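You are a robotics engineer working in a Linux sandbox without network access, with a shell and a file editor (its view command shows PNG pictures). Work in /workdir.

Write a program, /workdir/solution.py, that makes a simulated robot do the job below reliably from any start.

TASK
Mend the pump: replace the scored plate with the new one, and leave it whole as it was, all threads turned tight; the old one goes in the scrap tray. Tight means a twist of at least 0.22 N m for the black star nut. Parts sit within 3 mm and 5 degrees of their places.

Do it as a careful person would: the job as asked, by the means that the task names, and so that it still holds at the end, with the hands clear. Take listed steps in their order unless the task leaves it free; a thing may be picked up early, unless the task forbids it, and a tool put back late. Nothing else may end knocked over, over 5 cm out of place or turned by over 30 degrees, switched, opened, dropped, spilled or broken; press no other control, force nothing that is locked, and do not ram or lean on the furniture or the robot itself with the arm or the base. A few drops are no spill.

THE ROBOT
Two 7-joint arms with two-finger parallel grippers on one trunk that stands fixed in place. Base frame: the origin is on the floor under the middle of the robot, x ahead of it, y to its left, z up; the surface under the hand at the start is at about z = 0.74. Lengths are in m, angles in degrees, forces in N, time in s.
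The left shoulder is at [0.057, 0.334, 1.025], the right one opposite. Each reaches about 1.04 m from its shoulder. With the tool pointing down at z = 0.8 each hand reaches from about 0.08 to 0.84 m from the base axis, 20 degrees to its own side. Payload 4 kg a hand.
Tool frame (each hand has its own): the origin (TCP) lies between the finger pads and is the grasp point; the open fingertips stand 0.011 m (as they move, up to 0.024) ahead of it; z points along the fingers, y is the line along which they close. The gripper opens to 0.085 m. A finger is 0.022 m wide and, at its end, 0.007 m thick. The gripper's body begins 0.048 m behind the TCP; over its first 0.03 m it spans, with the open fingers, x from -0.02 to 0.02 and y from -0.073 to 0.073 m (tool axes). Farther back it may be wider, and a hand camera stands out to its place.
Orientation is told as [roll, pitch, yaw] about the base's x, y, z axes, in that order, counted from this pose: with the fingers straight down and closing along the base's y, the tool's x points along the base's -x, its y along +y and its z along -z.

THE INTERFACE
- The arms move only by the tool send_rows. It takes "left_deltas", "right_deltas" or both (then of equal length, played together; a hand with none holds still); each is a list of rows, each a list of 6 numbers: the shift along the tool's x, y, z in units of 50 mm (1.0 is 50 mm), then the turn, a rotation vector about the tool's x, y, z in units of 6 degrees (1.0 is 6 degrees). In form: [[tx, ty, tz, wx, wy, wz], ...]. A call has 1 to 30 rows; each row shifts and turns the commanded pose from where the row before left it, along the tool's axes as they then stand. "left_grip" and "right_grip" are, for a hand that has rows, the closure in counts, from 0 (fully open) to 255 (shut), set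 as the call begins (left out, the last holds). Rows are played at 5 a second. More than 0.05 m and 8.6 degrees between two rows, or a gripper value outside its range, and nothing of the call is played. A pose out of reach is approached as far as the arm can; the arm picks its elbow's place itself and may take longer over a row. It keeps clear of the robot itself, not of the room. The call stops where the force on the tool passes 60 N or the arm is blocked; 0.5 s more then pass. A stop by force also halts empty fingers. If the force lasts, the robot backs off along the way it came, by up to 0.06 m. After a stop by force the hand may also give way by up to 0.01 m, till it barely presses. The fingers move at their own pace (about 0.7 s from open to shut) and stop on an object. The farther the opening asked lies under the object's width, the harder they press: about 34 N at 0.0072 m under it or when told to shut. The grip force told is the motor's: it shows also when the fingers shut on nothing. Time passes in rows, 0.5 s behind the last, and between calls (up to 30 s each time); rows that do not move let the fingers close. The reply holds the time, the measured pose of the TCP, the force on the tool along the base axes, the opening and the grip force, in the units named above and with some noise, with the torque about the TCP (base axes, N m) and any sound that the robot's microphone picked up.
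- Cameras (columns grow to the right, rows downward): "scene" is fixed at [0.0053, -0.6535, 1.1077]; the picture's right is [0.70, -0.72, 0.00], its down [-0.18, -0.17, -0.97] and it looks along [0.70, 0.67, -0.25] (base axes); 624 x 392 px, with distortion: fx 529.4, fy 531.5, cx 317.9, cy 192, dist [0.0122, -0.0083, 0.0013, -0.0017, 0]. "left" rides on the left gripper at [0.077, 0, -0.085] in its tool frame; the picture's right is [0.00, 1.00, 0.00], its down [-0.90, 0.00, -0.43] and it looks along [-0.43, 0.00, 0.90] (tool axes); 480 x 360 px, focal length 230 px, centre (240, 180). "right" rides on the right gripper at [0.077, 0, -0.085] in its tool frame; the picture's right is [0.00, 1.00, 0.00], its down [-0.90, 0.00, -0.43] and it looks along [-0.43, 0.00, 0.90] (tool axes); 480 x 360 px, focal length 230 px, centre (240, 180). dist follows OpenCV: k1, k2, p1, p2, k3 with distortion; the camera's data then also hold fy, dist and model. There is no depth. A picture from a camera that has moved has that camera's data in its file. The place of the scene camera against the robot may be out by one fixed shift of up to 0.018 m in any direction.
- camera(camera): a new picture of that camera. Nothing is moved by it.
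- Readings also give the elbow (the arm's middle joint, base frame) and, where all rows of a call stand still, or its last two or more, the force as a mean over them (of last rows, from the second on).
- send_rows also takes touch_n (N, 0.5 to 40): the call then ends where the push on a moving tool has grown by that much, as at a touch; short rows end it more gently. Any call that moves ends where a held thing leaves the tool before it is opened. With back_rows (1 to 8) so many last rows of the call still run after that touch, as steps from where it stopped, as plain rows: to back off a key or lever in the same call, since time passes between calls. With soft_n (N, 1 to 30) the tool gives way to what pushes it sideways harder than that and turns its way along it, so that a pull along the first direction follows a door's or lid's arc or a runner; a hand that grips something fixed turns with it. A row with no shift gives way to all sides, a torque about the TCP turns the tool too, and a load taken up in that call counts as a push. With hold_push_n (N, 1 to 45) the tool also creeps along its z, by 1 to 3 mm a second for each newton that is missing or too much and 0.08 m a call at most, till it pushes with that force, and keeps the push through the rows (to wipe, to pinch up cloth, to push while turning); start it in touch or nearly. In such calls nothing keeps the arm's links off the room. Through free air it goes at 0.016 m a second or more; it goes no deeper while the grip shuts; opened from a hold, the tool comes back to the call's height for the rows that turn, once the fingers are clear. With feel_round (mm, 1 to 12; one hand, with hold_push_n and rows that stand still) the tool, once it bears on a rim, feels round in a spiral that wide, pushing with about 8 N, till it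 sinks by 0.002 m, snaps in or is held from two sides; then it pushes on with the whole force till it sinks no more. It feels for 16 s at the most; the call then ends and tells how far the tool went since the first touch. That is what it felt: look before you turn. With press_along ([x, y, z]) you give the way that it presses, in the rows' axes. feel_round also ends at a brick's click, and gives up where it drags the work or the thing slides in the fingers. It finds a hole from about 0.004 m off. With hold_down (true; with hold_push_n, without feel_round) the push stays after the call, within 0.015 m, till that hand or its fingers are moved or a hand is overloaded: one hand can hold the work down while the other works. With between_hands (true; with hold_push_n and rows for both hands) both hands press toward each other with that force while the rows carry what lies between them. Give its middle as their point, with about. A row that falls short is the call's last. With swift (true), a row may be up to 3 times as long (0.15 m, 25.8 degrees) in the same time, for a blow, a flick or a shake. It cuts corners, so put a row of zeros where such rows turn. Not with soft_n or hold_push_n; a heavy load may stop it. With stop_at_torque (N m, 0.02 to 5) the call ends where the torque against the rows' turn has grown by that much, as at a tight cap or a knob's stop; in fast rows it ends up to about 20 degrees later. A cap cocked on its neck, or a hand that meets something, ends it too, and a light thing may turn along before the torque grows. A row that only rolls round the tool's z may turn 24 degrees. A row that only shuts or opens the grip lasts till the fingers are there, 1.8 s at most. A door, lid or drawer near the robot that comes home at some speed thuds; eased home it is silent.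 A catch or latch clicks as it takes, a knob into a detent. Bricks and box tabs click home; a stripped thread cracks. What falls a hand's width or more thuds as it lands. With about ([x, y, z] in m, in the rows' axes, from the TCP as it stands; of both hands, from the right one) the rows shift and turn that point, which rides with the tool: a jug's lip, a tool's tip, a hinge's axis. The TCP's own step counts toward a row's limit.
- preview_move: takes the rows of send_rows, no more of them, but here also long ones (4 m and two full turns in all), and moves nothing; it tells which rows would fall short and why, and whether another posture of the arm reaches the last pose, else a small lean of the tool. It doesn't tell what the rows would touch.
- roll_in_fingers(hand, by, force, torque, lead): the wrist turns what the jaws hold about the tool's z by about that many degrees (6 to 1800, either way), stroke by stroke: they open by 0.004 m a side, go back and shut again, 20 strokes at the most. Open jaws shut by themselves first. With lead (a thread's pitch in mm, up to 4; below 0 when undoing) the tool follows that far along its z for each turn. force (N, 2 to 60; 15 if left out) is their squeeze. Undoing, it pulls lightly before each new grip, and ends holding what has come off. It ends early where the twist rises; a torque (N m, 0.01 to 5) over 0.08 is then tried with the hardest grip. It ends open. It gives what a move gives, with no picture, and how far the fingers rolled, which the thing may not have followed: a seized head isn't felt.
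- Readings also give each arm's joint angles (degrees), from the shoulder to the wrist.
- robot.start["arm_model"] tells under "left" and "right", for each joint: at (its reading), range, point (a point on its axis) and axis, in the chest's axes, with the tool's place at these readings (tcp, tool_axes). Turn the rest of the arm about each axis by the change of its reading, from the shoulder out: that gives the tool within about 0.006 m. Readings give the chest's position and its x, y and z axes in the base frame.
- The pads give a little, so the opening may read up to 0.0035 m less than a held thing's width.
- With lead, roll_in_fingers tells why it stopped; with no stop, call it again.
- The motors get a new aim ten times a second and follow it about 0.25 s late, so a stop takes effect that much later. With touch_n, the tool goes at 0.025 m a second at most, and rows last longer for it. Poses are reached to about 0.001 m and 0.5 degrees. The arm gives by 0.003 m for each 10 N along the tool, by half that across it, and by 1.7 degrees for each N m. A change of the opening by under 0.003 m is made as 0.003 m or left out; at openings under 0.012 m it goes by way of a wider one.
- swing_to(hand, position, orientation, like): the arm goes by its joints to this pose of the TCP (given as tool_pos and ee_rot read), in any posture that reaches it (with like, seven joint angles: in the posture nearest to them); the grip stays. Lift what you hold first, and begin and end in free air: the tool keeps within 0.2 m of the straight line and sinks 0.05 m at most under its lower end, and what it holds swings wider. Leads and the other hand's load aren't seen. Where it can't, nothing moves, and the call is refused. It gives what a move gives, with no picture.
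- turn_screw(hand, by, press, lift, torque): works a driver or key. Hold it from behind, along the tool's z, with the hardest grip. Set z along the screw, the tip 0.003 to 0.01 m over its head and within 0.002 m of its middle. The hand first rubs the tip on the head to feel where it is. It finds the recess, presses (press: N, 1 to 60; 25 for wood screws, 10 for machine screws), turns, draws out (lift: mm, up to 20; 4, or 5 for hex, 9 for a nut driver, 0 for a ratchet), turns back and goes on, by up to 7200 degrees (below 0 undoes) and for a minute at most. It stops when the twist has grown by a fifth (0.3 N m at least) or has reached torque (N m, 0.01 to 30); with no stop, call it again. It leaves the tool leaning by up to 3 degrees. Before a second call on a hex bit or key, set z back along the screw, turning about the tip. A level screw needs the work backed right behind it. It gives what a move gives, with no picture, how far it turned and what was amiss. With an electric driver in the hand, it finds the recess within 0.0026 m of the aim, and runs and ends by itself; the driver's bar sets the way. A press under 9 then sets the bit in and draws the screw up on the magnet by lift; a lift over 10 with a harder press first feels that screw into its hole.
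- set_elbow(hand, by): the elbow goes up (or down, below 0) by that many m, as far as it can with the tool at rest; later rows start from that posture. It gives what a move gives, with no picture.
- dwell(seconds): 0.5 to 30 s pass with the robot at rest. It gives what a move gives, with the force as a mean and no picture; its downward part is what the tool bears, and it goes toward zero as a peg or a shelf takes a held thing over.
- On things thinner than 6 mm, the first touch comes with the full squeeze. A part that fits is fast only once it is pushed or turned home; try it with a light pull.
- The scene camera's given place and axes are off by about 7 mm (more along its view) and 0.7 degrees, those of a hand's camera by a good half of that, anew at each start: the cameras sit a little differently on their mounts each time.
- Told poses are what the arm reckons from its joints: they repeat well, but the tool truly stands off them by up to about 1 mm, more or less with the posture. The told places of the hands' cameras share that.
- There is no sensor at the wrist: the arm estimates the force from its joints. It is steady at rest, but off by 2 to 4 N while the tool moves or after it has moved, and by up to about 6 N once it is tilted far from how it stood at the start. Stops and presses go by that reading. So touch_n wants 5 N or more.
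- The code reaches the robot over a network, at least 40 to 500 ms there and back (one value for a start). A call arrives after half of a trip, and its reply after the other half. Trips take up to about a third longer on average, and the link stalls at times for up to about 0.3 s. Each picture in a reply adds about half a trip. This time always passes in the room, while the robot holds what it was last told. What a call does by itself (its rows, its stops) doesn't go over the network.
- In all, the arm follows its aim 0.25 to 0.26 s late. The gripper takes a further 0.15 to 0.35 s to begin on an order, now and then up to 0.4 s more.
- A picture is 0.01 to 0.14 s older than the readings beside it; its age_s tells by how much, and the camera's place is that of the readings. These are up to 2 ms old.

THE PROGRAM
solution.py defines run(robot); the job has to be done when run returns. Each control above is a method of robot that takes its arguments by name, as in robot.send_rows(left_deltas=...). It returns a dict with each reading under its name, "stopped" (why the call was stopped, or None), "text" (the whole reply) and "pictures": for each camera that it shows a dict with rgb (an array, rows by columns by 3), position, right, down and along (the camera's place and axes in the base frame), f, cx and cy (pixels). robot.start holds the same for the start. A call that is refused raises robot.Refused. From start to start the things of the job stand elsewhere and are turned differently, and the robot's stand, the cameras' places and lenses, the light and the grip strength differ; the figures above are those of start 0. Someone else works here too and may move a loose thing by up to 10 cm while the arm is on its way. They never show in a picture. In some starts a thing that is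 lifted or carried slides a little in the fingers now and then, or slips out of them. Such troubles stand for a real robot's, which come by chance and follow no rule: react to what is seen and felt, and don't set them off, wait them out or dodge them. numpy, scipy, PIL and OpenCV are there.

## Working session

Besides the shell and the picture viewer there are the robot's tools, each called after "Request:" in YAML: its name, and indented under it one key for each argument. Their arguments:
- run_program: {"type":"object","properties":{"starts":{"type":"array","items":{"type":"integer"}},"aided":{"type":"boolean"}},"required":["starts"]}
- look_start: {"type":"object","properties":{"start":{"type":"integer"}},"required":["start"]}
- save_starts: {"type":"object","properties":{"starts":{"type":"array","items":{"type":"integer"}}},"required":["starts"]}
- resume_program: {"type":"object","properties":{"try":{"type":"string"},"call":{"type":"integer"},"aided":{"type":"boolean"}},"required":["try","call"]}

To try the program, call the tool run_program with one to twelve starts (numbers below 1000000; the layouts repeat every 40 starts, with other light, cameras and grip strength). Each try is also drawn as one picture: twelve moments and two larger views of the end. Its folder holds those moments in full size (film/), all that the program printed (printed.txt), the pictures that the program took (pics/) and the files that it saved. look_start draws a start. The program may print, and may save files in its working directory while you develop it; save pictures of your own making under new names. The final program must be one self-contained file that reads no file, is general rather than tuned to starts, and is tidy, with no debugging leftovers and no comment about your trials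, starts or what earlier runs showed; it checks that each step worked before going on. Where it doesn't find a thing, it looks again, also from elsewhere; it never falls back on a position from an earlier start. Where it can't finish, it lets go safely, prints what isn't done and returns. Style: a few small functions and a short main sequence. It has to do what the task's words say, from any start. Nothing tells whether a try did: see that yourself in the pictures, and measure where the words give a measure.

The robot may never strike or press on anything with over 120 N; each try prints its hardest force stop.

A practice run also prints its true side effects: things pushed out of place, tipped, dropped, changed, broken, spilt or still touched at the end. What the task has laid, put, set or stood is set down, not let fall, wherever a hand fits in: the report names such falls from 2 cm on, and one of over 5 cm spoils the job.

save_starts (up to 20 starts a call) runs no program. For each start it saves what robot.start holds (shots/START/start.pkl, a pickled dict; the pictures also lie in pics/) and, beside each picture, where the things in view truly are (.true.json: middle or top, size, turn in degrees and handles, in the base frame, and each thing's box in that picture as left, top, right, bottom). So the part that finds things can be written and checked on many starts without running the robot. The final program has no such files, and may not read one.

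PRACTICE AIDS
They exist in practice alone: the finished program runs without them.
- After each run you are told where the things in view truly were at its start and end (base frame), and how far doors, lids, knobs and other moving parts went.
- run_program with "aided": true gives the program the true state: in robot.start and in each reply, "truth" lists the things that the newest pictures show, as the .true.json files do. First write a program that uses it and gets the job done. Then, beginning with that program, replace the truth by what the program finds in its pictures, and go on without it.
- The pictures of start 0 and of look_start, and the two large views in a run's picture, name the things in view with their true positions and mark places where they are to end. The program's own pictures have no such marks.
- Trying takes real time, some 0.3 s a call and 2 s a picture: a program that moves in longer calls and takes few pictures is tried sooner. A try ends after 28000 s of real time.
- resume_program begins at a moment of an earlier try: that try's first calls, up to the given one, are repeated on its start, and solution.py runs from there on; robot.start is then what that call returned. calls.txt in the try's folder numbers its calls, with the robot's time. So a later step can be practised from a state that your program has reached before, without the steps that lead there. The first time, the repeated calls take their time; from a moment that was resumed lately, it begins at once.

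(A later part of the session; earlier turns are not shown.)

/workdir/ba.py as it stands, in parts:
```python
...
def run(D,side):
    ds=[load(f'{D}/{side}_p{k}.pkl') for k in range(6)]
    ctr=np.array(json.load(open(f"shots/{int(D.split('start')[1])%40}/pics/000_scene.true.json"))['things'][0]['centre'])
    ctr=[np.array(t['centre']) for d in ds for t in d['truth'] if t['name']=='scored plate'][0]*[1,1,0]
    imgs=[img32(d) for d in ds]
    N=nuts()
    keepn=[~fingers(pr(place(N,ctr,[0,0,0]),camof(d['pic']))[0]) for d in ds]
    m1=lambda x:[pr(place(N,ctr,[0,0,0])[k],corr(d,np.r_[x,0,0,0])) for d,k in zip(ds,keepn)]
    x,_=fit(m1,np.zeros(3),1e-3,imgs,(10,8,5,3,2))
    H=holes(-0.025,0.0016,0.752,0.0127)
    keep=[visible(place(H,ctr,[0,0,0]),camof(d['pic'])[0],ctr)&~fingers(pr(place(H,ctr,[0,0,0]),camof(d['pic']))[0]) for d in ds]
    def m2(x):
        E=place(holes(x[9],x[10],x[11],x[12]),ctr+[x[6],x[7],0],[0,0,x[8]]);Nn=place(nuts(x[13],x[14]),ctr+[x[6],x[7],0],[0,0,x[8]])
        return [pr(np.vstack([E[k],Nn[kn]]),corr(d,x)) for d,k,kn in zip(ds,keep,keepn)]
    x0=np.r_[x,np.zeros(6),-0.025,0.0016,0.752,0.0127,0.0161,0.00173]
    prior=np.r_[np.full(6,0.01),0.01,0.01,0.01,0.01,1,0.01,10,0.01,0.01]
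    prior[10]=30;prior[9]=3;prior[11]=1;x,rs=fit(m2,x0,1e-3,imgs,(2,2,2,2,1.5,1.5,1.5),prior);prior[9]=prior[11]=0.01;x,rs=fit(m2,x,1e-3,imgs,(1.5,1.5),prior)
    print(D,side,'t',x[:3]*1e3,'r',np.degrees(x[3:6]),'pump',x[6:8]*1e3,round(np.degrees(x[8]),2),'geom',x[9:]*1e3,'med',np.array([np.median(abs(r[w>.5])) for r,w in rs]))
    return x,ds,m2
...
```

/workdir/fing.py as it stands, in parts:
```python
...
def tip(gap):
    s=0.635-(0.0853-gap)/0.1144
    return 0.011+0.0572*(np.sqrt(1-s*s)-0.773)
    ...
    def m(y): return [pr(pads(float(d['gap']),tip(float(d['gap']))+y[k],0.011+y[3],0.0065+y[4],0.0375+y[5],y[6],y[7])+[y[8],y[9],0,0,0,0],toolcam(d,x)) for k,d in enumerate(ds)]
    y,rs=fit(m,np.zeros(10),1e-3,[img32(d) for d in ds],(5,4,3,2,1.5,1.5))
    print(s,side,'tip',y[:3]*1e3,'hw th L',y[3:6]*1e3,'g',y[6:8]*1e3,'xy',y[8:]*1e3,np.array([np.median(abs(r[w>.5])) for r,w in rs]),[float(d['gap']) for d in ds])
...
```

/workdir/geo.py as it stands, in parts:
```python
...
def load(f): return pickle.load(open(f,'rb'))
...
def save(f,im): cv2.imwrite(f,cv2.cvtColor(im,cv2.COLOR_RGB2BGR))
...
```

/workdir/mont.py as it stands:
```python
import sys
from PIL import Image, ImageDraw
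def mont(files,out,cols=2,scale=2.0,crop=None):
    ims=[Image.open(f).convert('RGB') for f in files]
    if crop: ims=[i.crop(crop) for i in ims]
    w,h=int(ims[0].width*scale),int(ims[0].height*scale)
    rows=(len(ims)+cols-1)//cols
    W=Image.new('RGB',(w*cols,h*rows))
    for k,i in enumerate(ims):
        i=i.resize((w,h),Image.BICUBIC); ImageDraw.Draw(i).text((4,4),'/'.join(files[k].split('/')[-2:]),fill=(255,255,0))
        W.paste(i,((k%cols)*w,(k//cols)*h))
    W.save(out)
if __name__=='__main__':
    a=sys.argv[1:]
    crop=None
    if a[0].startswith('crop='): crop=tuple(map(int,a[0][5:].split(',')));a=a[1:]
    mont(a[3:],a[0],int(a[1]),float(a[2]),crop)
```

```bash
cd /workdir; cat >> geo.py <<'E'
NOM=(np.array([0.077,0,-0.085]),np.array([[0,1,0],[-0.9034,0,-0.4288],[-0.4288,0,0.9034]]))
def mount(x): return NOM[0]+x[:3],Rot.from_rotvec(x[3:6]).as_matrix()@NOM[1]
def corr(d,x):
    c,M=mount(x);return d['p']+d['R']@c,M@d['R'].T
E
sed -i 's/(10,8,5,3,2))/(12,10,8,5,3,2))/; s/0.752,0.0127/0.7525,0.0127/g; s/0.0016,0.7525/0.0018,0.7525/g' ba.py; python3 ba.py; sed -i 's/(5,4,3,2,1.5,1.5))/(3,3,2,1.5,1.5))/' fing.py;  python3 fing.py | head -12
```

```text
runs/009_start0 left t [ 0.54 -0.68 -0.34] r [ 0.28 -0.43 -0.63] pump [ 0.26 -0.17] -0.6 geom [-24.79   1.73 752.34  12.72  16.12   1.72] med [0.2  0.15 0.13 0.11 0.28 0.16]
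runs/009_start0 right t [ 0.48 -1.72  0.55] r [ 0.22 -0.37  1.  ] pump [-0.58  0.93] 0.82 geom [-25.05   1.86 752.62  12.71  16.16   1.73] med [0.1  0.15 0.21 0.1  0.26 0.15]
runs/009_start1 left t [ 0.36 -1.08  3.97] r [-0.07 -0.16 -0.37] pump [-0.08 -0.34] -0.09 geom [-25.02   1.79 752.71  12.71  16.14   1.8 ] med [0.16 0.17 0.13 0.17 0.25 0.14]
runs/009_start1 right t [-0.29 -1.45 -0.97] r [ 0.37 -0.26  0.58] pump [-0.42 -0.41] 0.53 geom [-25.17   1.77 752.7   12.71  16.15   1.7 ] med [0.61 0.23 0.19 0.11 0.24 0.2 ]
runs/009_start4 left t [ 3.27 -1.76  1.08] r [ 0.86 -0.44  0.4 ] pump [0.37 0.63] 0.49 geom [-25.01   1.79 752.73  12.72  16.15   1.75] med [0.16 0.14 0.14 0.31 0.17 0.16]
runs/009_start4 right t [ 1.82  5.1  -1.52] r [ 0.1  -0.   -0.68] pump [ 0.39 -0.62] -0.54 geom [-24.99   1.72 763.16  12.69  16.1    1.72] med [0.14 0.16 0.11 0.18 0.34 0.12]
runs/009_start7 left t [ 0.1  -0.38 -4.28] r [ 0.35 -0.14  0.67] pump [-0.21 -0.03] 0.08 geom [-24.73   1.81 753.59  12.64  16.12   1.71] med [0.75 0.4  0.22 0.13 0.2  0.15]
runs/009_start7 right t [ 0.98 -0.7   6.22] r [ 0.16 -0.2  -0.31] pump [1.61 0.36] -0.14 geom [-25.1    1.86 752.15  12.75  16.15   1.69] med [0.18 0.44 0.16 0.12 0.16 0.26]
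runs/009_start30 left t [ 1.23  2.7  -0.61] r [ 0.15 -0.37  0.16] pump [-0.16  0.15] -0.03 geom [-25.01   1.93 763.05  12.7   16.21   1.72] med [0.13 0.17 0.15 0.13 0.12 0.13]
runs/009_start30 right t [ 0.16 -1.62  2.87] r [ 0.09 -0.55  0.01] pump [ 0.22 -0.01] 0.18 geom [-25.17   1.81 752.61  12.72  16.16   1.72] med [0.11 0.35 0.15 0.32 0.17 0.1 ]
runs/009_start31 left t [ 1.32 -1.23 -4.28] r [-0.01 -0.06  0.19] pump [0.06 0.2 ] 0.26 geom [-24.88   1.91 753.28  12.66  16.13   1.74] med [0.45 0.17 0.12 0.1  0.2  0.17]
runs/009_start31 right t [ 1.26  1.71 -3.44] r [ 0.22  0.32 -0.77] pump [ 0.91 -1.51] -0.59 geom [-24.84   1.81 751.78  12.79  16.29   1.75] med [0.15 0.14 0.13 0.14 0.14 0.11]
0 left tip [-1.58 -2.1  -1.7 ] hw th L [-0.9   0.93 -1.15] g [-0.08 -0.04] xy [-0.52 -0.31] [0.24 0.07 0.22] [0.0853, 0.0544, 0.0324]
0 right tip [-1.22 -1.15 -1.41] hw th L [-1.16  0.82 -0.46] g [-0.16 -0.14] xy [-0.1   0.18] [0.37 0.14 0.17] [0.0853, 0.0544, 0.0324]
1 left tip [-0.65 -0.27 -0.17] hw th L [-1.26  1.1  -0.27] g [ 0.01 -0.02] xy [-0.87  0.  ] [0.09 0.07 0.1 ] [0.0852, 0.0544, 0.0324]
1 right tip [-2.3  -2.24 -2.16] hw th L [-1.07  0.77 -0.69] g [-0.03 -0.02] xy [-0.97  0.08] [0.33 0.1  0.16] [0.0852, 0.0544, 0.0324]
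4 left tip [-0.93 -0.88 -0.66] hw th L [-1.29  1.32 -0.26] g [-0.07 -0.08] xy [-0.55  0.11] [0.27 0.09 0.1 ] [0.0853, 0.0543, 0.0325]
4 right tip [ -5.93  -9.98 -10.12] hw th L [ 2.28 -3.02 -5.86] g [ 0.08 -0.03] xy [ 3.11 -0.12] [0.21 0.07 0.11] [0.0853, 0.0543, 0.0325]
7 left tip [-0.99 -0.76 -0.56] hw th L [-1.26  1.3  -0.44] g [-0.14 -0.14] xy [-0.41  0.12] [0.06 0.05 0.1 ] [0.0851, 0.0543, 0.0325]
7 right tip [0.45 0.74 0.78] hw th L [-1.32  1.08 -0.39] g [-0.14 -0.14] xy [-0.16 -0.06] [0.08 0.05 0.11] [0.0851, 0.0543, 0.0325]
30 left tip [-11.47 -11.28 -11.08] hw th L [ 3.54 -3.54 -6.81] g [-0.15 -0.15] xy [ 4.23 -0.14] [0.04 0.05 0.09] [0.0851, 0.0543, 0.0325]
30 right tip [-1.27 -1.15 -1.11] hw th L [-1.27  0.91 -0.54] g [-0.15 -0.14] xy [-0.28  0.17] [0.23 0.06 0.1 ] [0.0851, 0.0543, 0.0325]
31 left tip [-1.15 -0.92 -0.84] hw th L [-1.18  0.98 -0.47] g [-0.15 -0.1 ] xy [-0.39 -0.03] [0.14 0.06 0.12] [0.085, 0.0542, 0.0324]
31 right tip [-2.07 -1.89 -2.06] hw th L [-1.05  0.76 -1.13] g [-0.18 -0.12] xy [ 0.3  -0.26] [0.24 0.08 0.15] [0.085, 0.0542, 0.0324]
```

```bash
cd /workdir
python3 - <<'E'
import json,glob,pickle
for f in glob.glob('shots/*/pics/*.true.json'):
    for t in json.load(open(f))['things']:
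        if 'leaflet' in t['name']: print(f,t)
E
python3 mont.py v/a.png 4 0.77 shots/28/pics/000_scene.png shots/14/pics/000_scene.png shots/15/pics/000_scene.png shots/31/pics/000_scene.png;python3 mont.py v/b.png 4 1  shots/28/pics/000_left.png shots/14/pics/000_left.png shots/15/pics/000_left.png shots/31/pics/000_left.png; python3 -c "
from PIL import Image
a=Image.open('v/a.png');b=Image.open('v/b.png');W=Image.new('RGB',(1920,a.height+b.height));W.paste(a,(0,0));W.paste(b,(0,a.height));W.save('v/a.png')"
```

```text
shots/8/pics/000_scene.true.json {'name': 'batter pump leaflet', 'centre': [0.879, 0.195, 0.873], 'size': [0.42, 0.193, 0.265], 'yaw': -99.0, 'tilt': 0, 'foot_top_z': [0.74, 1.005], 'box': [318, 119, 449, 251]}
shots/8/pics/000_right.true.json {'name': 'batter pump leaflet', 'centre': [0.879, 0.195, 0.873], 'size': [0.42, 0.193, 0.265], 'yaw': -99.0, 'tilt': 0, 'foot_top_z': [0.74, 1.005], 'box': [284, 254, 480, 360]}
shots/8/pics/000_left.true.json {'name': 'batter pump leaflet', 'centre': [0.879, 0.195, 0.873], 'size': [0.42, 0.193, 0.265], 'yaw': -99.0, 'tilt': 0, 'foot_top_z': [0.74, 1.005], 'box': [110, 245, 353, 360]}
shots/17/pics/000_scene.true.json {'name': 'batter pump leaflet', 'centre': [0.852, 0.229, 0.873], 'size': [0.42, 0.193, 0.265], 'yaw': -102.0, 'tilt': 0, 'foot_top_z': [0.74, 1.005], 'box': [170, 35, 339, 141]}
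shots/17/pics/000_right.true.json {'name': 'batter pump leaflet', 'centre': [0.852, 0.229, 0.873], 'size': [0.42, 0.193, 0.265], 'yaw': -102.0, 'tilt': 0, 'foot_top_z': [0.74, 1.005], 'box': [318, 222, 480, 360]}
shots/17/pics/000_left.true.json {'name': 'batter pump leaflet', 'centre': [0.852, 0.229, 0.873], 'size': [0.42, 0.193, 0.265], 'yaw': -102.0, 'tilt': 0, 'foot_top_z': [0.74, 1.005], 'box': [110, 247, 328, 360]}
shots/22/pics/000_scene.true.json {'name': 'batter pump leaflet', 'centre': [0.867, 0.103, 0.873], 'size': [0.42, 0.193, 0.265], 'yaw': -85.0, 'tilt': 0, 'foot_top_z': [0.74, 1.005], 'box': [284, 135, 430, 261]}
shots/22/pics/000_right.true.json {'name': 'batter pump leaflet', 'centre': [0.867, 0.103, 0.873], 'size': [0.42, 0.193, 0.265], 'yaw': -85.0, 'tilt': 0, 'foot_top_z': [0.74, 1.005], 'box': [252, 241, 471, 360]}
shots/22/pics/000_left.true.json {'name': 'batter pump leaflet', 'centre': [0.867, 0.103, 0.873], 'size': [0.42, 0.193, 0.265], 'yaw': -85.0, 'tilt': 0, 'foot_top_z': [0.74, 1.005], 'box': [78, 241, 299, 360]}
```

View /workdir/v/a.png

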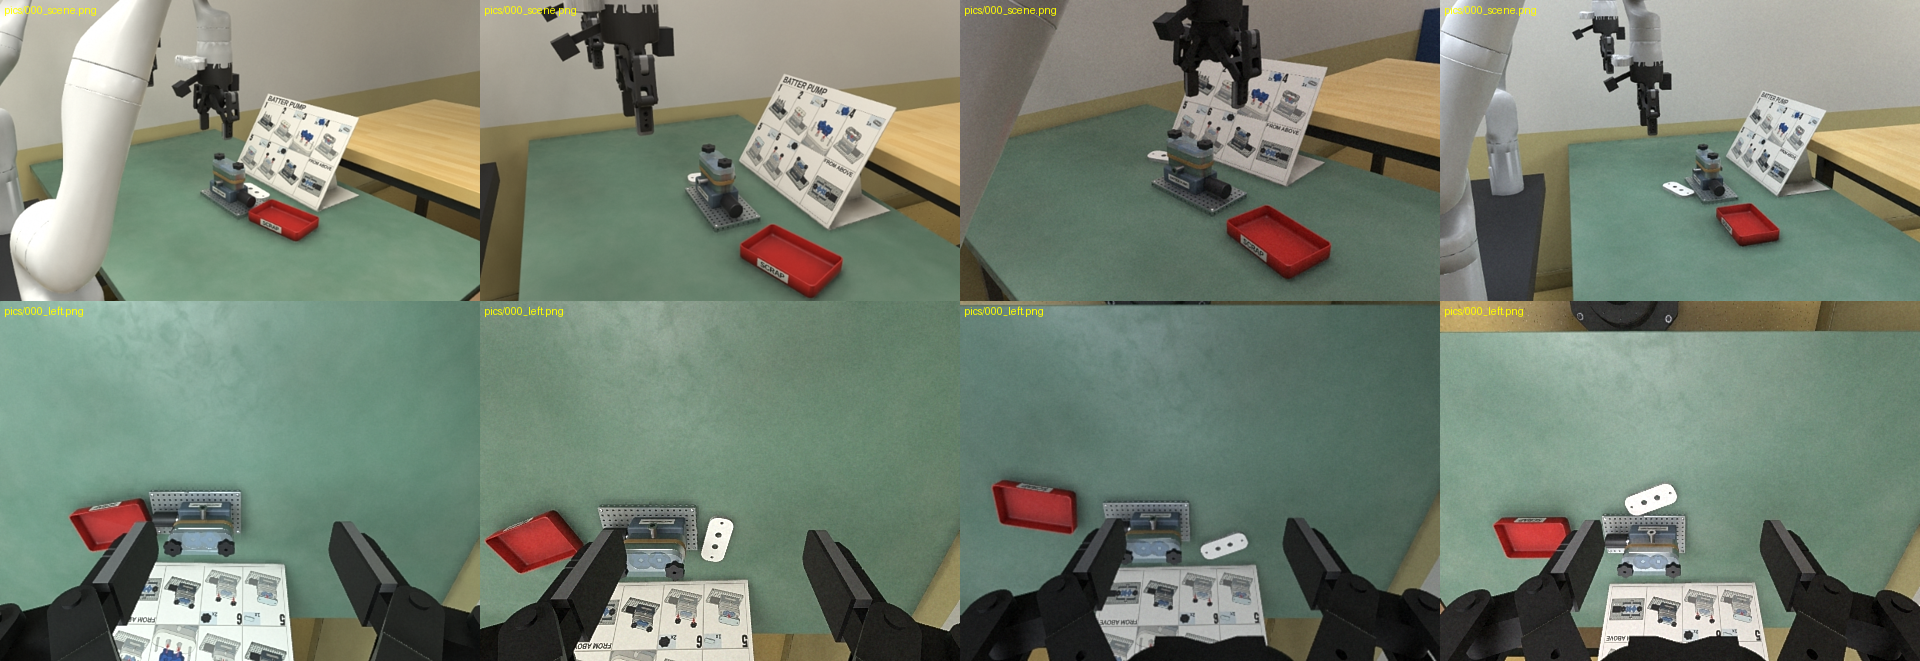

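```bash
cd /workdir; ls; cat lib0.py
```

```text
ba.pkl
ba.py
fing.py
geo.py
lib0.py
mont.py
pics
runs
shots
solution.py
start0
v
import numpy as np, cv2, pickle, json, time
from scipy.spatial.transform import Rotation as Rot
np.set_printoptions(suppress=True,precision=4,linewidth=200)
DOWN=np.diag([-1.,1.,-1.])
def rot(yaw=0,pitch=0,roll=0): return Rot.from_euler('xyz',[roll,pitch,yaw],degrees=True).as_matrix()@DOWN
def tip(gap):
    s=0.635-(0.0853-gap)/0.1144
    return 0.011+0.0572*(np.sqrt(1-s*s)-0.773)
def cnt(gap): return int(np.clip(255*(0.0853-gap)/0.0853,0,255))
class Arm:
    def __init__(s,robot,side):
        s.r=robot;s.side=side;s.sg=1 if side=='left' else -1;s.last=robot.start;s.sync()
    def sync(s):
        s.cp=s.p;r=s.get('ee_rot');mid=s.sg*(150-s.get('joint angles')[6])
        s.ca=np.array([mid+(r[2]-mid+180)%360-180,r[1],r[0]])
    def take(s,rep):
        s.last=rep;s.sync();return rep
    def get(s,k): return np.array(s.last[f'{s.side}_{k}'])
    @property
    def p(s): return s.get('tool_pos')
    @property
    def R(s):
        r=s.get('ee_rot');return rot(r[2],r[1],r[0])
    def rows(s,p,a,step=0.04,turn=8):
        p0,a0=s.cp,s.ca
        n=int(max(1,np.ceil(np.linalg.norm(p-p0)/step),np.ceil(np.linalg.norm(a-a0)/turn)))
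        out=[]
        for i in range(n):
            Ri=rot(*(a0+(a-a0)*i/n));Rj=rot(*(a0+(a-a0)*(i+1)/n))
            out.append([*(Ri.T@(p-p0)/n/0.05),*(Rot.from_matrix(Ri.T@Rj).as_rotvec(degrees=True)/6)])
        return [[float(x) for x in r] for r in out]
    def send(s,rows,grip=None,**kw):
        kw[f'{s.side}_deltas']=rows
        if grip is not None: kw[f'{s.side}_grip']=int(grip)
        s.last=s.r.send_rows(**kw)
        return s.last
    def go(s,p,yaw=None,pitch=0,step=0.04,turn=8,grip=None,**kw):
        a=s.ca if yaw is None else np.array([yaw,pitch,0.])
        p=np.array(p,float)
        rows=s.rows(p,a,step,turn)
        for i in range(0,len(rows),30):
            rep=s.send(rows[i:i+30],grip,**kw)
            if rep['stopped']: break
        s.cp,s.ca=p,a
        if rep['stopped'] or np.linalg.norm(s.p-p)>0.004:
            s.sync()
            if not kw: print('SHORT',p,a,s.p,s.ca,rep['stopped'],extra(rep))
        return rep
    def by(s,d,**kw): return s.go(s.cp+np.array(d),**kw)
    def grip(s,g): return s.send([[0]*6],g)
    def show(s,tag=''):
        print(tag,'t',s.last['clock'],'p',s.p,'r',s.get('ee_rot'),'F',s.get('wrist_force'),'T',s.get('wrist_torque'),'gap',s.get('finger_gap'),s.get('gripper_force'),'q7',s.get('joint angles')[6],(s.last['stopped'] or '')[:90],s.last.get('sound',''))
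    def snap(s,name,cam=None):
        rep=s.r.camera(camera=cam or s.side)
        pic=rep['pictures'][cam or s.side]
        pickle.dump(dict(pic=pic,truth=rep.get('truth'),p=s.p,R=s.R,gap=s.get('finger_gap')),open(f'{name}.pkl','wb'))
        cv2.imwrite(f'{name}.png',cv2.cvtColor(np.asarray(pic['rgb']),cv2.COLOR_RGB2BGR))
        return rep
def find(rep,name): return [t for t in rep['truth'] if t['name']==name] 
def tr(rep,name): return [(t['centre'],t['yaw'],t['tilt']) for t in find(rep,name)]
def extra(rep): return {k:v for k,v in rep.items() if not k.startswith(('left','right','chest','text','truth','pictures'))}
```

```bash
cd /workdir; cat geo.py; cat fing.py; cat mont.py; ls runs; ls runs/007_start0 | head -100
```

```text
import numpy as np, cv2, pickle
from scipy.spatial.transform import Rotation as Rot
def load(f): return pickle.load(open(f,'rb'))
def camof(pic): return np.array(pic['position'],float), np.array([pic['right'],pic['down'],pic['along']],float)
def project(P,c,M,f=230.4):
    q=(P-c)@M.T
    return q[...,:2]/q[...,2:]*f+[240,180]
def rectify(pic,ctr,z,size=(0.08,0.14),res=0.0002,cam=None,off=(0,0)):
    c,M=cam or camof(pic)
    xs=np.arange(-size[0]/2,size[0]/2,res);ys=np.arange(-size[1]/2,size[1]/2,res)
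    X,Y=np.meshgrid(xs,ys,indexing='ij')
    P=np.stack([X+ctr[0],Y+ctr[1],np.full_like(X,z)],-1)
    uv=(project(P,c,M,pic['f'])+off).astype(np.float32)
    return cv2.remap(np.asarray(pic['rgb']),uv[...,0],uv[...,1],cv2.INTER_CUBIC)
def grid(im,res,step=0.01):
    im=im.copy();h,w=im.shape[:2];k=step/res
    for i in range(-30,31):
        for j in range(-30,31):
            cv2.drawMarker(im,(int(round(w/2+i*k)),int(round(h/2+j*k))),(255,0,0) if i or j else (255,255,0),cv2.MARKER_CROSS,5)
    return im
def save(f,im): cv2.imwrite(f,cv2.cvtColor(im,cv2.COLOR_RGB2BGR))
from scipy.optimize import least_squares
from scipy.ndimage import map_coordinates
def loop(xy,z,step=0.0015):
    xy=np.asarray(xy,float);c=np.vstack([xy,xy[:1]]);s=np.r_[0,np.cumsum(np.linalg.norm(np.diff(c,axis=0),axis=1))]
    n=max(8,int(s[-1]/step));t=(np.arange(n)+.5)*s[-1]/n
    f=lambda t:np.c_[np.interp(t%s[-1],s,c[:,0]),np.interp(t%s[-1],s,c[:,1]),np.full(len(t),z)]
    T=f(t+2e-4)-f(t-2e-4)
    return np.hstack([f(t),T/np.linalg.norm(T,axis=1,keepdims=True)])
TH=np.linspace(0,2*np.pi,240,endpoint=False)
def star(r,a=0,n=0,c=(0,0),ph=0): return np.c_[np.cos(TH),np.sin(TH)]*(r+a*np.cos(n*(TH-ph)))[:,None]+c
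def box(l,w,r=0,c=(0,0)): 
    t=TH+0.001
    return np.c_[np.sign(np.cos(t))*(l/2-r)+r*np.cos(t),np.sign(np.sin(t))*(w/2-r)+r*np.sin(t)]+c
def seg(a,b,n):
    a,b=np.array(a,float),np.array(b,float);t=np.linspace(0,1,n)[:,None]
    return np.hstack([a+(b-a)*t,np.tile((b-a)/np.linalg.norm(b-a),(n,1))])
def place(E,p,rv):
    R=Rot.from_rotvec(rv).as_matrix();return np.hstack([E[:,:3]@R.T+p,E[:,3:]@R.T])
def corr(d,x):
    c,M=camof(d['pic']);R=d['R']
    return c+R@x[:3], Rot.from_rotvec(x[3:6]).as_matrix()@M
def edges(img,uv,nrm,r):
    s=np.arange(-r-1,r+1.01,0.5)
    tan=nrm[:,::-1]*[1,-1]
    prof=0
    for k in (-0.7,0,0.7):
        q=(uv[:,None]+tan[:,None]*k+s[None,:,None]*nrm[:,None]).astype(np.float32)
        prof=prof+cv2.remap(img,q[...,0],q[...,1],cv2.INTER_CUBIC,borderMode=cv2.BORDER_REPLICATE)/3
    g=np.linalg.norm(prof[:,2:]-prof[:,:-2],axis=2);s=s[1:-1]
    pk=(g[:,1:-1]>=g[:,:-2])&(g[:,1:-1]>=g[:,2:])
    sc=g[:,1:-1]*pk*np.exp(-0.5*(s[1:-1]/r)**2)
    i=sc.argmax(1)+1;j=np.arange(len(uv))
    a,b,c=g[j,i-1],g[j,i],g[j,i+1]
    off=s[i]+0.25*(a-c)/np.minimum(a-2*b+c,-1e-6)
    ok=(uv[:,0]>2)&(uv[:,0]<477)&(uv[:,1]>2)&(uv[:,1]<357)&(sc.max(1)>0)
    return np.where(ok,off,0),b*ok
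def fit(model,x0,scale,imgs,radii=(6,4,2,2,1.5),prior=None,gmin=15):
    # model(x)->list of (uv, uv2) per image
    x=np.array(x0,float)
    for r in radii:
        T=[]
        for (uv,uv2),img in zip(model(x),imgs):
            t=uv2-uv;n=t[:,::-1]*[1,-1]/np.linalg.norm(t,axis=1,keepdims=True)
            off,g=edges(img,uv,n,r);T.append((uv+off[:,None]*n,n,np.minimum(g/gmin,1)**2))
        def res(y):
            return np.concatenate([w*((uv-q)*n).sum(1) for (uv,_),(q,n,w) in zip(model(y*scale),T)]+[(y-np.array(x0)/scale)*(1e-3 if prior is None else prior)])
        x=least_squares(res,x/scale,loss='cauchy',f_scale=max(0.3,r/5),max_nfev=15).x*scale
    rs=[(((uv-q)*n).sum(1),w) for (uv,_),(q,n,w) in zip(model(x),T)]
    return x,rs
def pr(E,cam): return project(E[:,:3],*cam),project(E[:,:3]+1e-4*E[:,3:],*cam)
def img32(d): return np.asarray(d['pic']['rgb']).astype(np.float32)
def overlay(d,uv,k=3,col=(255,0,0),im=None):
    if im is None: im=cv2.resize(np.asarray(d['pic']['rgb']),None,fx=k,fy=k,interpolation=cv2.INTER_CUBIC)
    for u,v in uv:
        if abs(u)<1e4 and abs(v)<1e4: cv2.circle(im,(int((u+.5)*k*16-8),int((v+.5)*k*16-8)),12,col,-1,cv2.LINE_AA,4)
    return im
NOM=(np.array([0.077,0,-0.085]),np.array([[0,1,0],[-0.9034,0,-0.4288],[-0.4288,0,0.9034]]))
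def mount(x): return NOM[0]+x[:3],Rot.from_rotvec(x[3:6]).as_matrix()@NOM[1]
def corr(d,x):
    c,M=mount(x);return d['p']+d['R']@c,M@d['R'].T
from geo import *
np.set_printoptions(suppress=True,precision=2,linewidth=200)
B=pickle.load(open('ba.pkl','rb'))
def tip(gap):
    s=0.635-(0.0853-gap)/0.1144
    return 0.011+0.0572*(np.sqrt(1-s*s)-0.773)
def pads(gap,t,hw=0.011,th=0.0065,L=0.0375,g0=0,g1=0):
    E=[]
    for s in(-1,1):
        y=s*(gap/2+g0);y1=s*(gap/2+g1)
        E+=[seg([hw,y+s*0.002,t],[hw,y+s*0.005,t],4),seg([0.006,y,t],[-0.006,y,t],6),seg([-hw,y,t-0.005],[-hw,y1,t-L+0.003],16),
            seg([hw,y+s*th,t-0.002],[hw,y1+s*th,t-0.008],5),seg([-hw,y1+s*0.0008,t-L],[-hw,y1+s*0.0025,t-L],2)]
    return np.vstack(E)
def toolcam(d,x):
    c,M=corr(d,x);return d['R'].T@(c-d['p']),M@d['R']
NOM=(np.array([0.077,0,-0.085]),np.array([[0,1,0],[-0.9034,0,-0.4288],[-0.4288,0,0.9034]]))
if __name__=='__main__':
  cs=[]
  for (s,side),x in B.items():
    ds=[load(f'runs/009_start{s}/{side}_f{k}.pkl') for k in range(3)]
    cs+=[toolcam(d,np.zeros(6)) for d in ds]
    def m(y): return [pr(pads(float(d['gap']),tip(float(d['gap']))+y[k],0.011+y[3],0.0065+y[4],0.0375+y[5],y[6],y[7])+[y[8],y[9],0,0,0,0],toolcam(d,x)) for k,d in enumerate(ds)]
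    y,rs=fit(m,np.zeros(10),1e-3,[img32(d) for d in ds],(3,3,2,1.5,1.5))
    print(s,side,'tip',y[:3]*1e3,'hw th L',y[3:6]*1e3,'g',y[6:8]*1e3,'xy',y[8:]*1e3,np.array([np.median(abs(r[w>.5])) for r,w in rs]),[float(d['gap']) for d in ds])
    if s==1 and side=='left': save('v/a.png',np.vstack([overlay(d,uv[0],5)[1000:1700,400:2000] for d,uv in zip(ds[:2],m(y))]))
  print(np.mean([c for c,M in cs],0)*1e3,np.std([c for c,M in cs],0)*1e3,np.mean([M for c,M in cs],0)*1000,np.std([M for c,M in cs],0)*1000)
import sys
from PIL import Image, ImageDraw
def mont(files,out,cols=2,scale=2.0,crop=None):
    ims=[Image.open(f).convert('RGB') for f in files]
    if crop: ims=[i.crop(crop) for i in ims]
    w,h=int(ims[0].width*scale),int(ims[0].height*scale)
    rows=(len(ims)+cols-1)//cols
    W=Image.new('RGB',(w*cols,h*rows))
    for k,i in enumerate(ims):
        i=i.resize((w,h),Image.BICUBIC); ImageDraw.Draw(i).text((4,4),'/'.join(files[k].split('/')[-2:]),fill=(255,255,0))
        W.paste(i,((k%cols)*w,(k//cols)*h))
    W.save(out)
if __name__=='__main__':
    a=sys.argv[1:]
    crop=None
    if a[0].startswith('crop='): crop=tuple(map(int,a[0][5:].split(',')));a=a[1:]
    mont(a[3:],a[0],int(a[1]),float(a[2]),crop)
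003_start0
004_start0
005_start0
006_start0
006_start1
006_start2
006_start5
007_start0
008_start0
009_start0
009_start1
009_start30
009_start31
009_start4
009_start7
calls.txt
clear_g0.pkl
clear_g0.png
clear_g1.pkl
clear_g1.png
clear_g2.pkl
clear_g2.png
clear_t1.pkl
clear_t1.png
clear_t2.pkl
clear_t2.png
film
film.png
nut0_0.pkl
nut0_0.png
nut0_1.pkl
nut0_1.png
nut0_2.pkl
nut0_2.png
nut0_t1.pkl
nut0_t1.png
nut0_t2.pkl
nut0_t2.png
nut1_0.pkl
nut1_0.png
nut1_1.pkl
nut1_1.png
nut1_2.pkl
nut1_2.png
nut1_t1.pkl
nut1_t1.png
nut1_t2.pkl
nut1_t2.png
overview.pkl
overview.png
pics
printed.txt
rotor0_g0.pkl
rotor0_g0.png
rotor0_g1.pkl
rotor0_g1.png
rotor0_g2.pkl
rotor0_g2.png
rotor0_t1.pkl
rotor0_t1.png
rotor0_t2.pkl
rotor0_t2.png
rotor1_g0.pkl
rotor1_g0.png
rotor1_g1.pkl
rotor1_g1.png
rotor1_g2.pkl
rotor1_g2.png
rotor1_t1.pkl
rotor1_t1.png
rotor1_t2.pkl
rotor1_t2.png
s_after_clear_1.pkl
s_after_clear_1.png
s_after_clear_2.pkl
s_after_clear_2.png
s_after_clear_3.pkl
s_after_clear_3.png
s_after_steel_1.pkl
s_after_steel_1.png
s_after_steel_2.pkl
s_after_steel_2.png
s_after_steel_3.pkl
s_after_steel_3.png
s_bare_1.pkl
s_bare_1.png
s_bare_2.pkl
s_bare_2.png
s_bare_3.pkl
s_bare_3.png
s_bare_side.pkl
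s_bare_side.png
s_cover_1.pkl
s_cover_1.png
s_cover_2.pkl
s_cover_2.png
s_cover_3.pkl
s_cover_3.png
s_plate_1.pkl
s_plate_1.png
s_plate_2.pkl
s_plate_2.png
s_plate_3.pkl
s_plate_3.png
scene.pkl
scene.png
score_g0.pkl
score_g0.png
score_g1.pkl
score_g1.png
score_g2.pkl
score_g2.png
score_t1.pkl
score_t1.png
score_t2.pkl
```

View /workdir/start0/pics/000_scene.png

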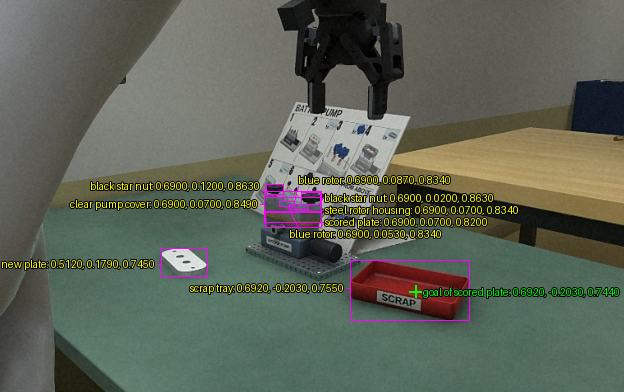

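```bash
cd /workdir; python3 mont.py v/a.png 2 1.5 start0/pics/000_left.png start0/pics/000_right.png runs/007_start0/overview.png runs/007_start0/s_cover_1.png; python3 mont.py v/b.png 3 1.2 runs/007_start0/s_{cover,after_clear,after_steel,plate,bare}_{1,2,3}.png; cat shots/0/pics/000_left.true.json | head -c 3000; ls shots/0 shots/0/pics
```

```text
{"time_s": 0.0, "things": [{"name": "new plate", "centre": [0.512, 0.179, 0.745], "size": [0.124, 0.054, 0.01], "yaw": 77.0, "tilt": 0, "foot_top_z": [0.74, 0.75], "box": [190, 152, 253, 187]}, {"name": "blue rotor", "centre": [0.69, 0.087, 0.834], "size": [0.04, 0.04, 0.017], "yaw": -90.0, "tilt": 0, "foot_top_z": [0.825, 0.842], "box": [165, 266, 185, 281]}, {"name": "blue rotor", "centre": [0.69, 0.053, 0.834], "size": [0.04, 0.04, 0.017], "yaw": -45.0, "tilt": 0, "foot_top_z": [0.825, 0.842], "box": [151, 266, 166, 279]}, {"name": "steel rotor housing", "centre": [0.69, 0.07, 0.834], "size": [0.124, 0.054, 0.018], "yaw": -90.0, "tilt": 0, "foot_top_z": [0.825, 0.843], "box": [149, 257, 199, 284]}, {"name": "clear pump cover", "centre": [0.69, 0.07, 0.849], "size": [0.124, 0.054, 0.012], "yaw": -90.0, "tilt": 0, "foot_top_z": [0.843, 0.855], "box": [146, 264, 198, 289]}, {"name": "black star nut", "centre": [0.69, 0.12, 0.863], "size": [0.034, 0.032, 0.016], "yaw": -90.0, "tilt": 0, "foot_top_z": [0.855, 0.871], "box": [179, 274, 198, 293]}, {"name": "black star nut", "centre": [0.69, 0.02, 0.863], "size": [0.034, 0.032, 0.016], "yaw": -90.0, "tilt": 0, "foot_top_z": [0.855, 0.871]}, {"name": "scored plate", "centre": [0.69, 0.07, 0.82], "size": [0.124, 0.054, 0.01], "yaw": -90.0, "tilt": 0, "foot_top_z": [0.815, 0.825], "box": [159, 253, 200, 269]}, {"name": "pump scrap", "top": [0.692, -0.203, 0.744], "size": [0.164,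 0.104], "yaw": -73.0}, {"name": "scrap tray", "centre": [0.692, -0.203, 0.755], "size": [0.17, 0.11, 0.03], "yaw": -73.0, "tilt": 0, "foot_top_z": [0.74, 0.77], "box": [5, 214, 103, 273]}]}shots/0:
pics
start.pkl

shots/0/pics:
000_left.json
000_left.png
000_left.true.json
000_right.json
000_right.png
000_right.true.json
000_scene.json
000_scene.png
000_scene.true.json
```

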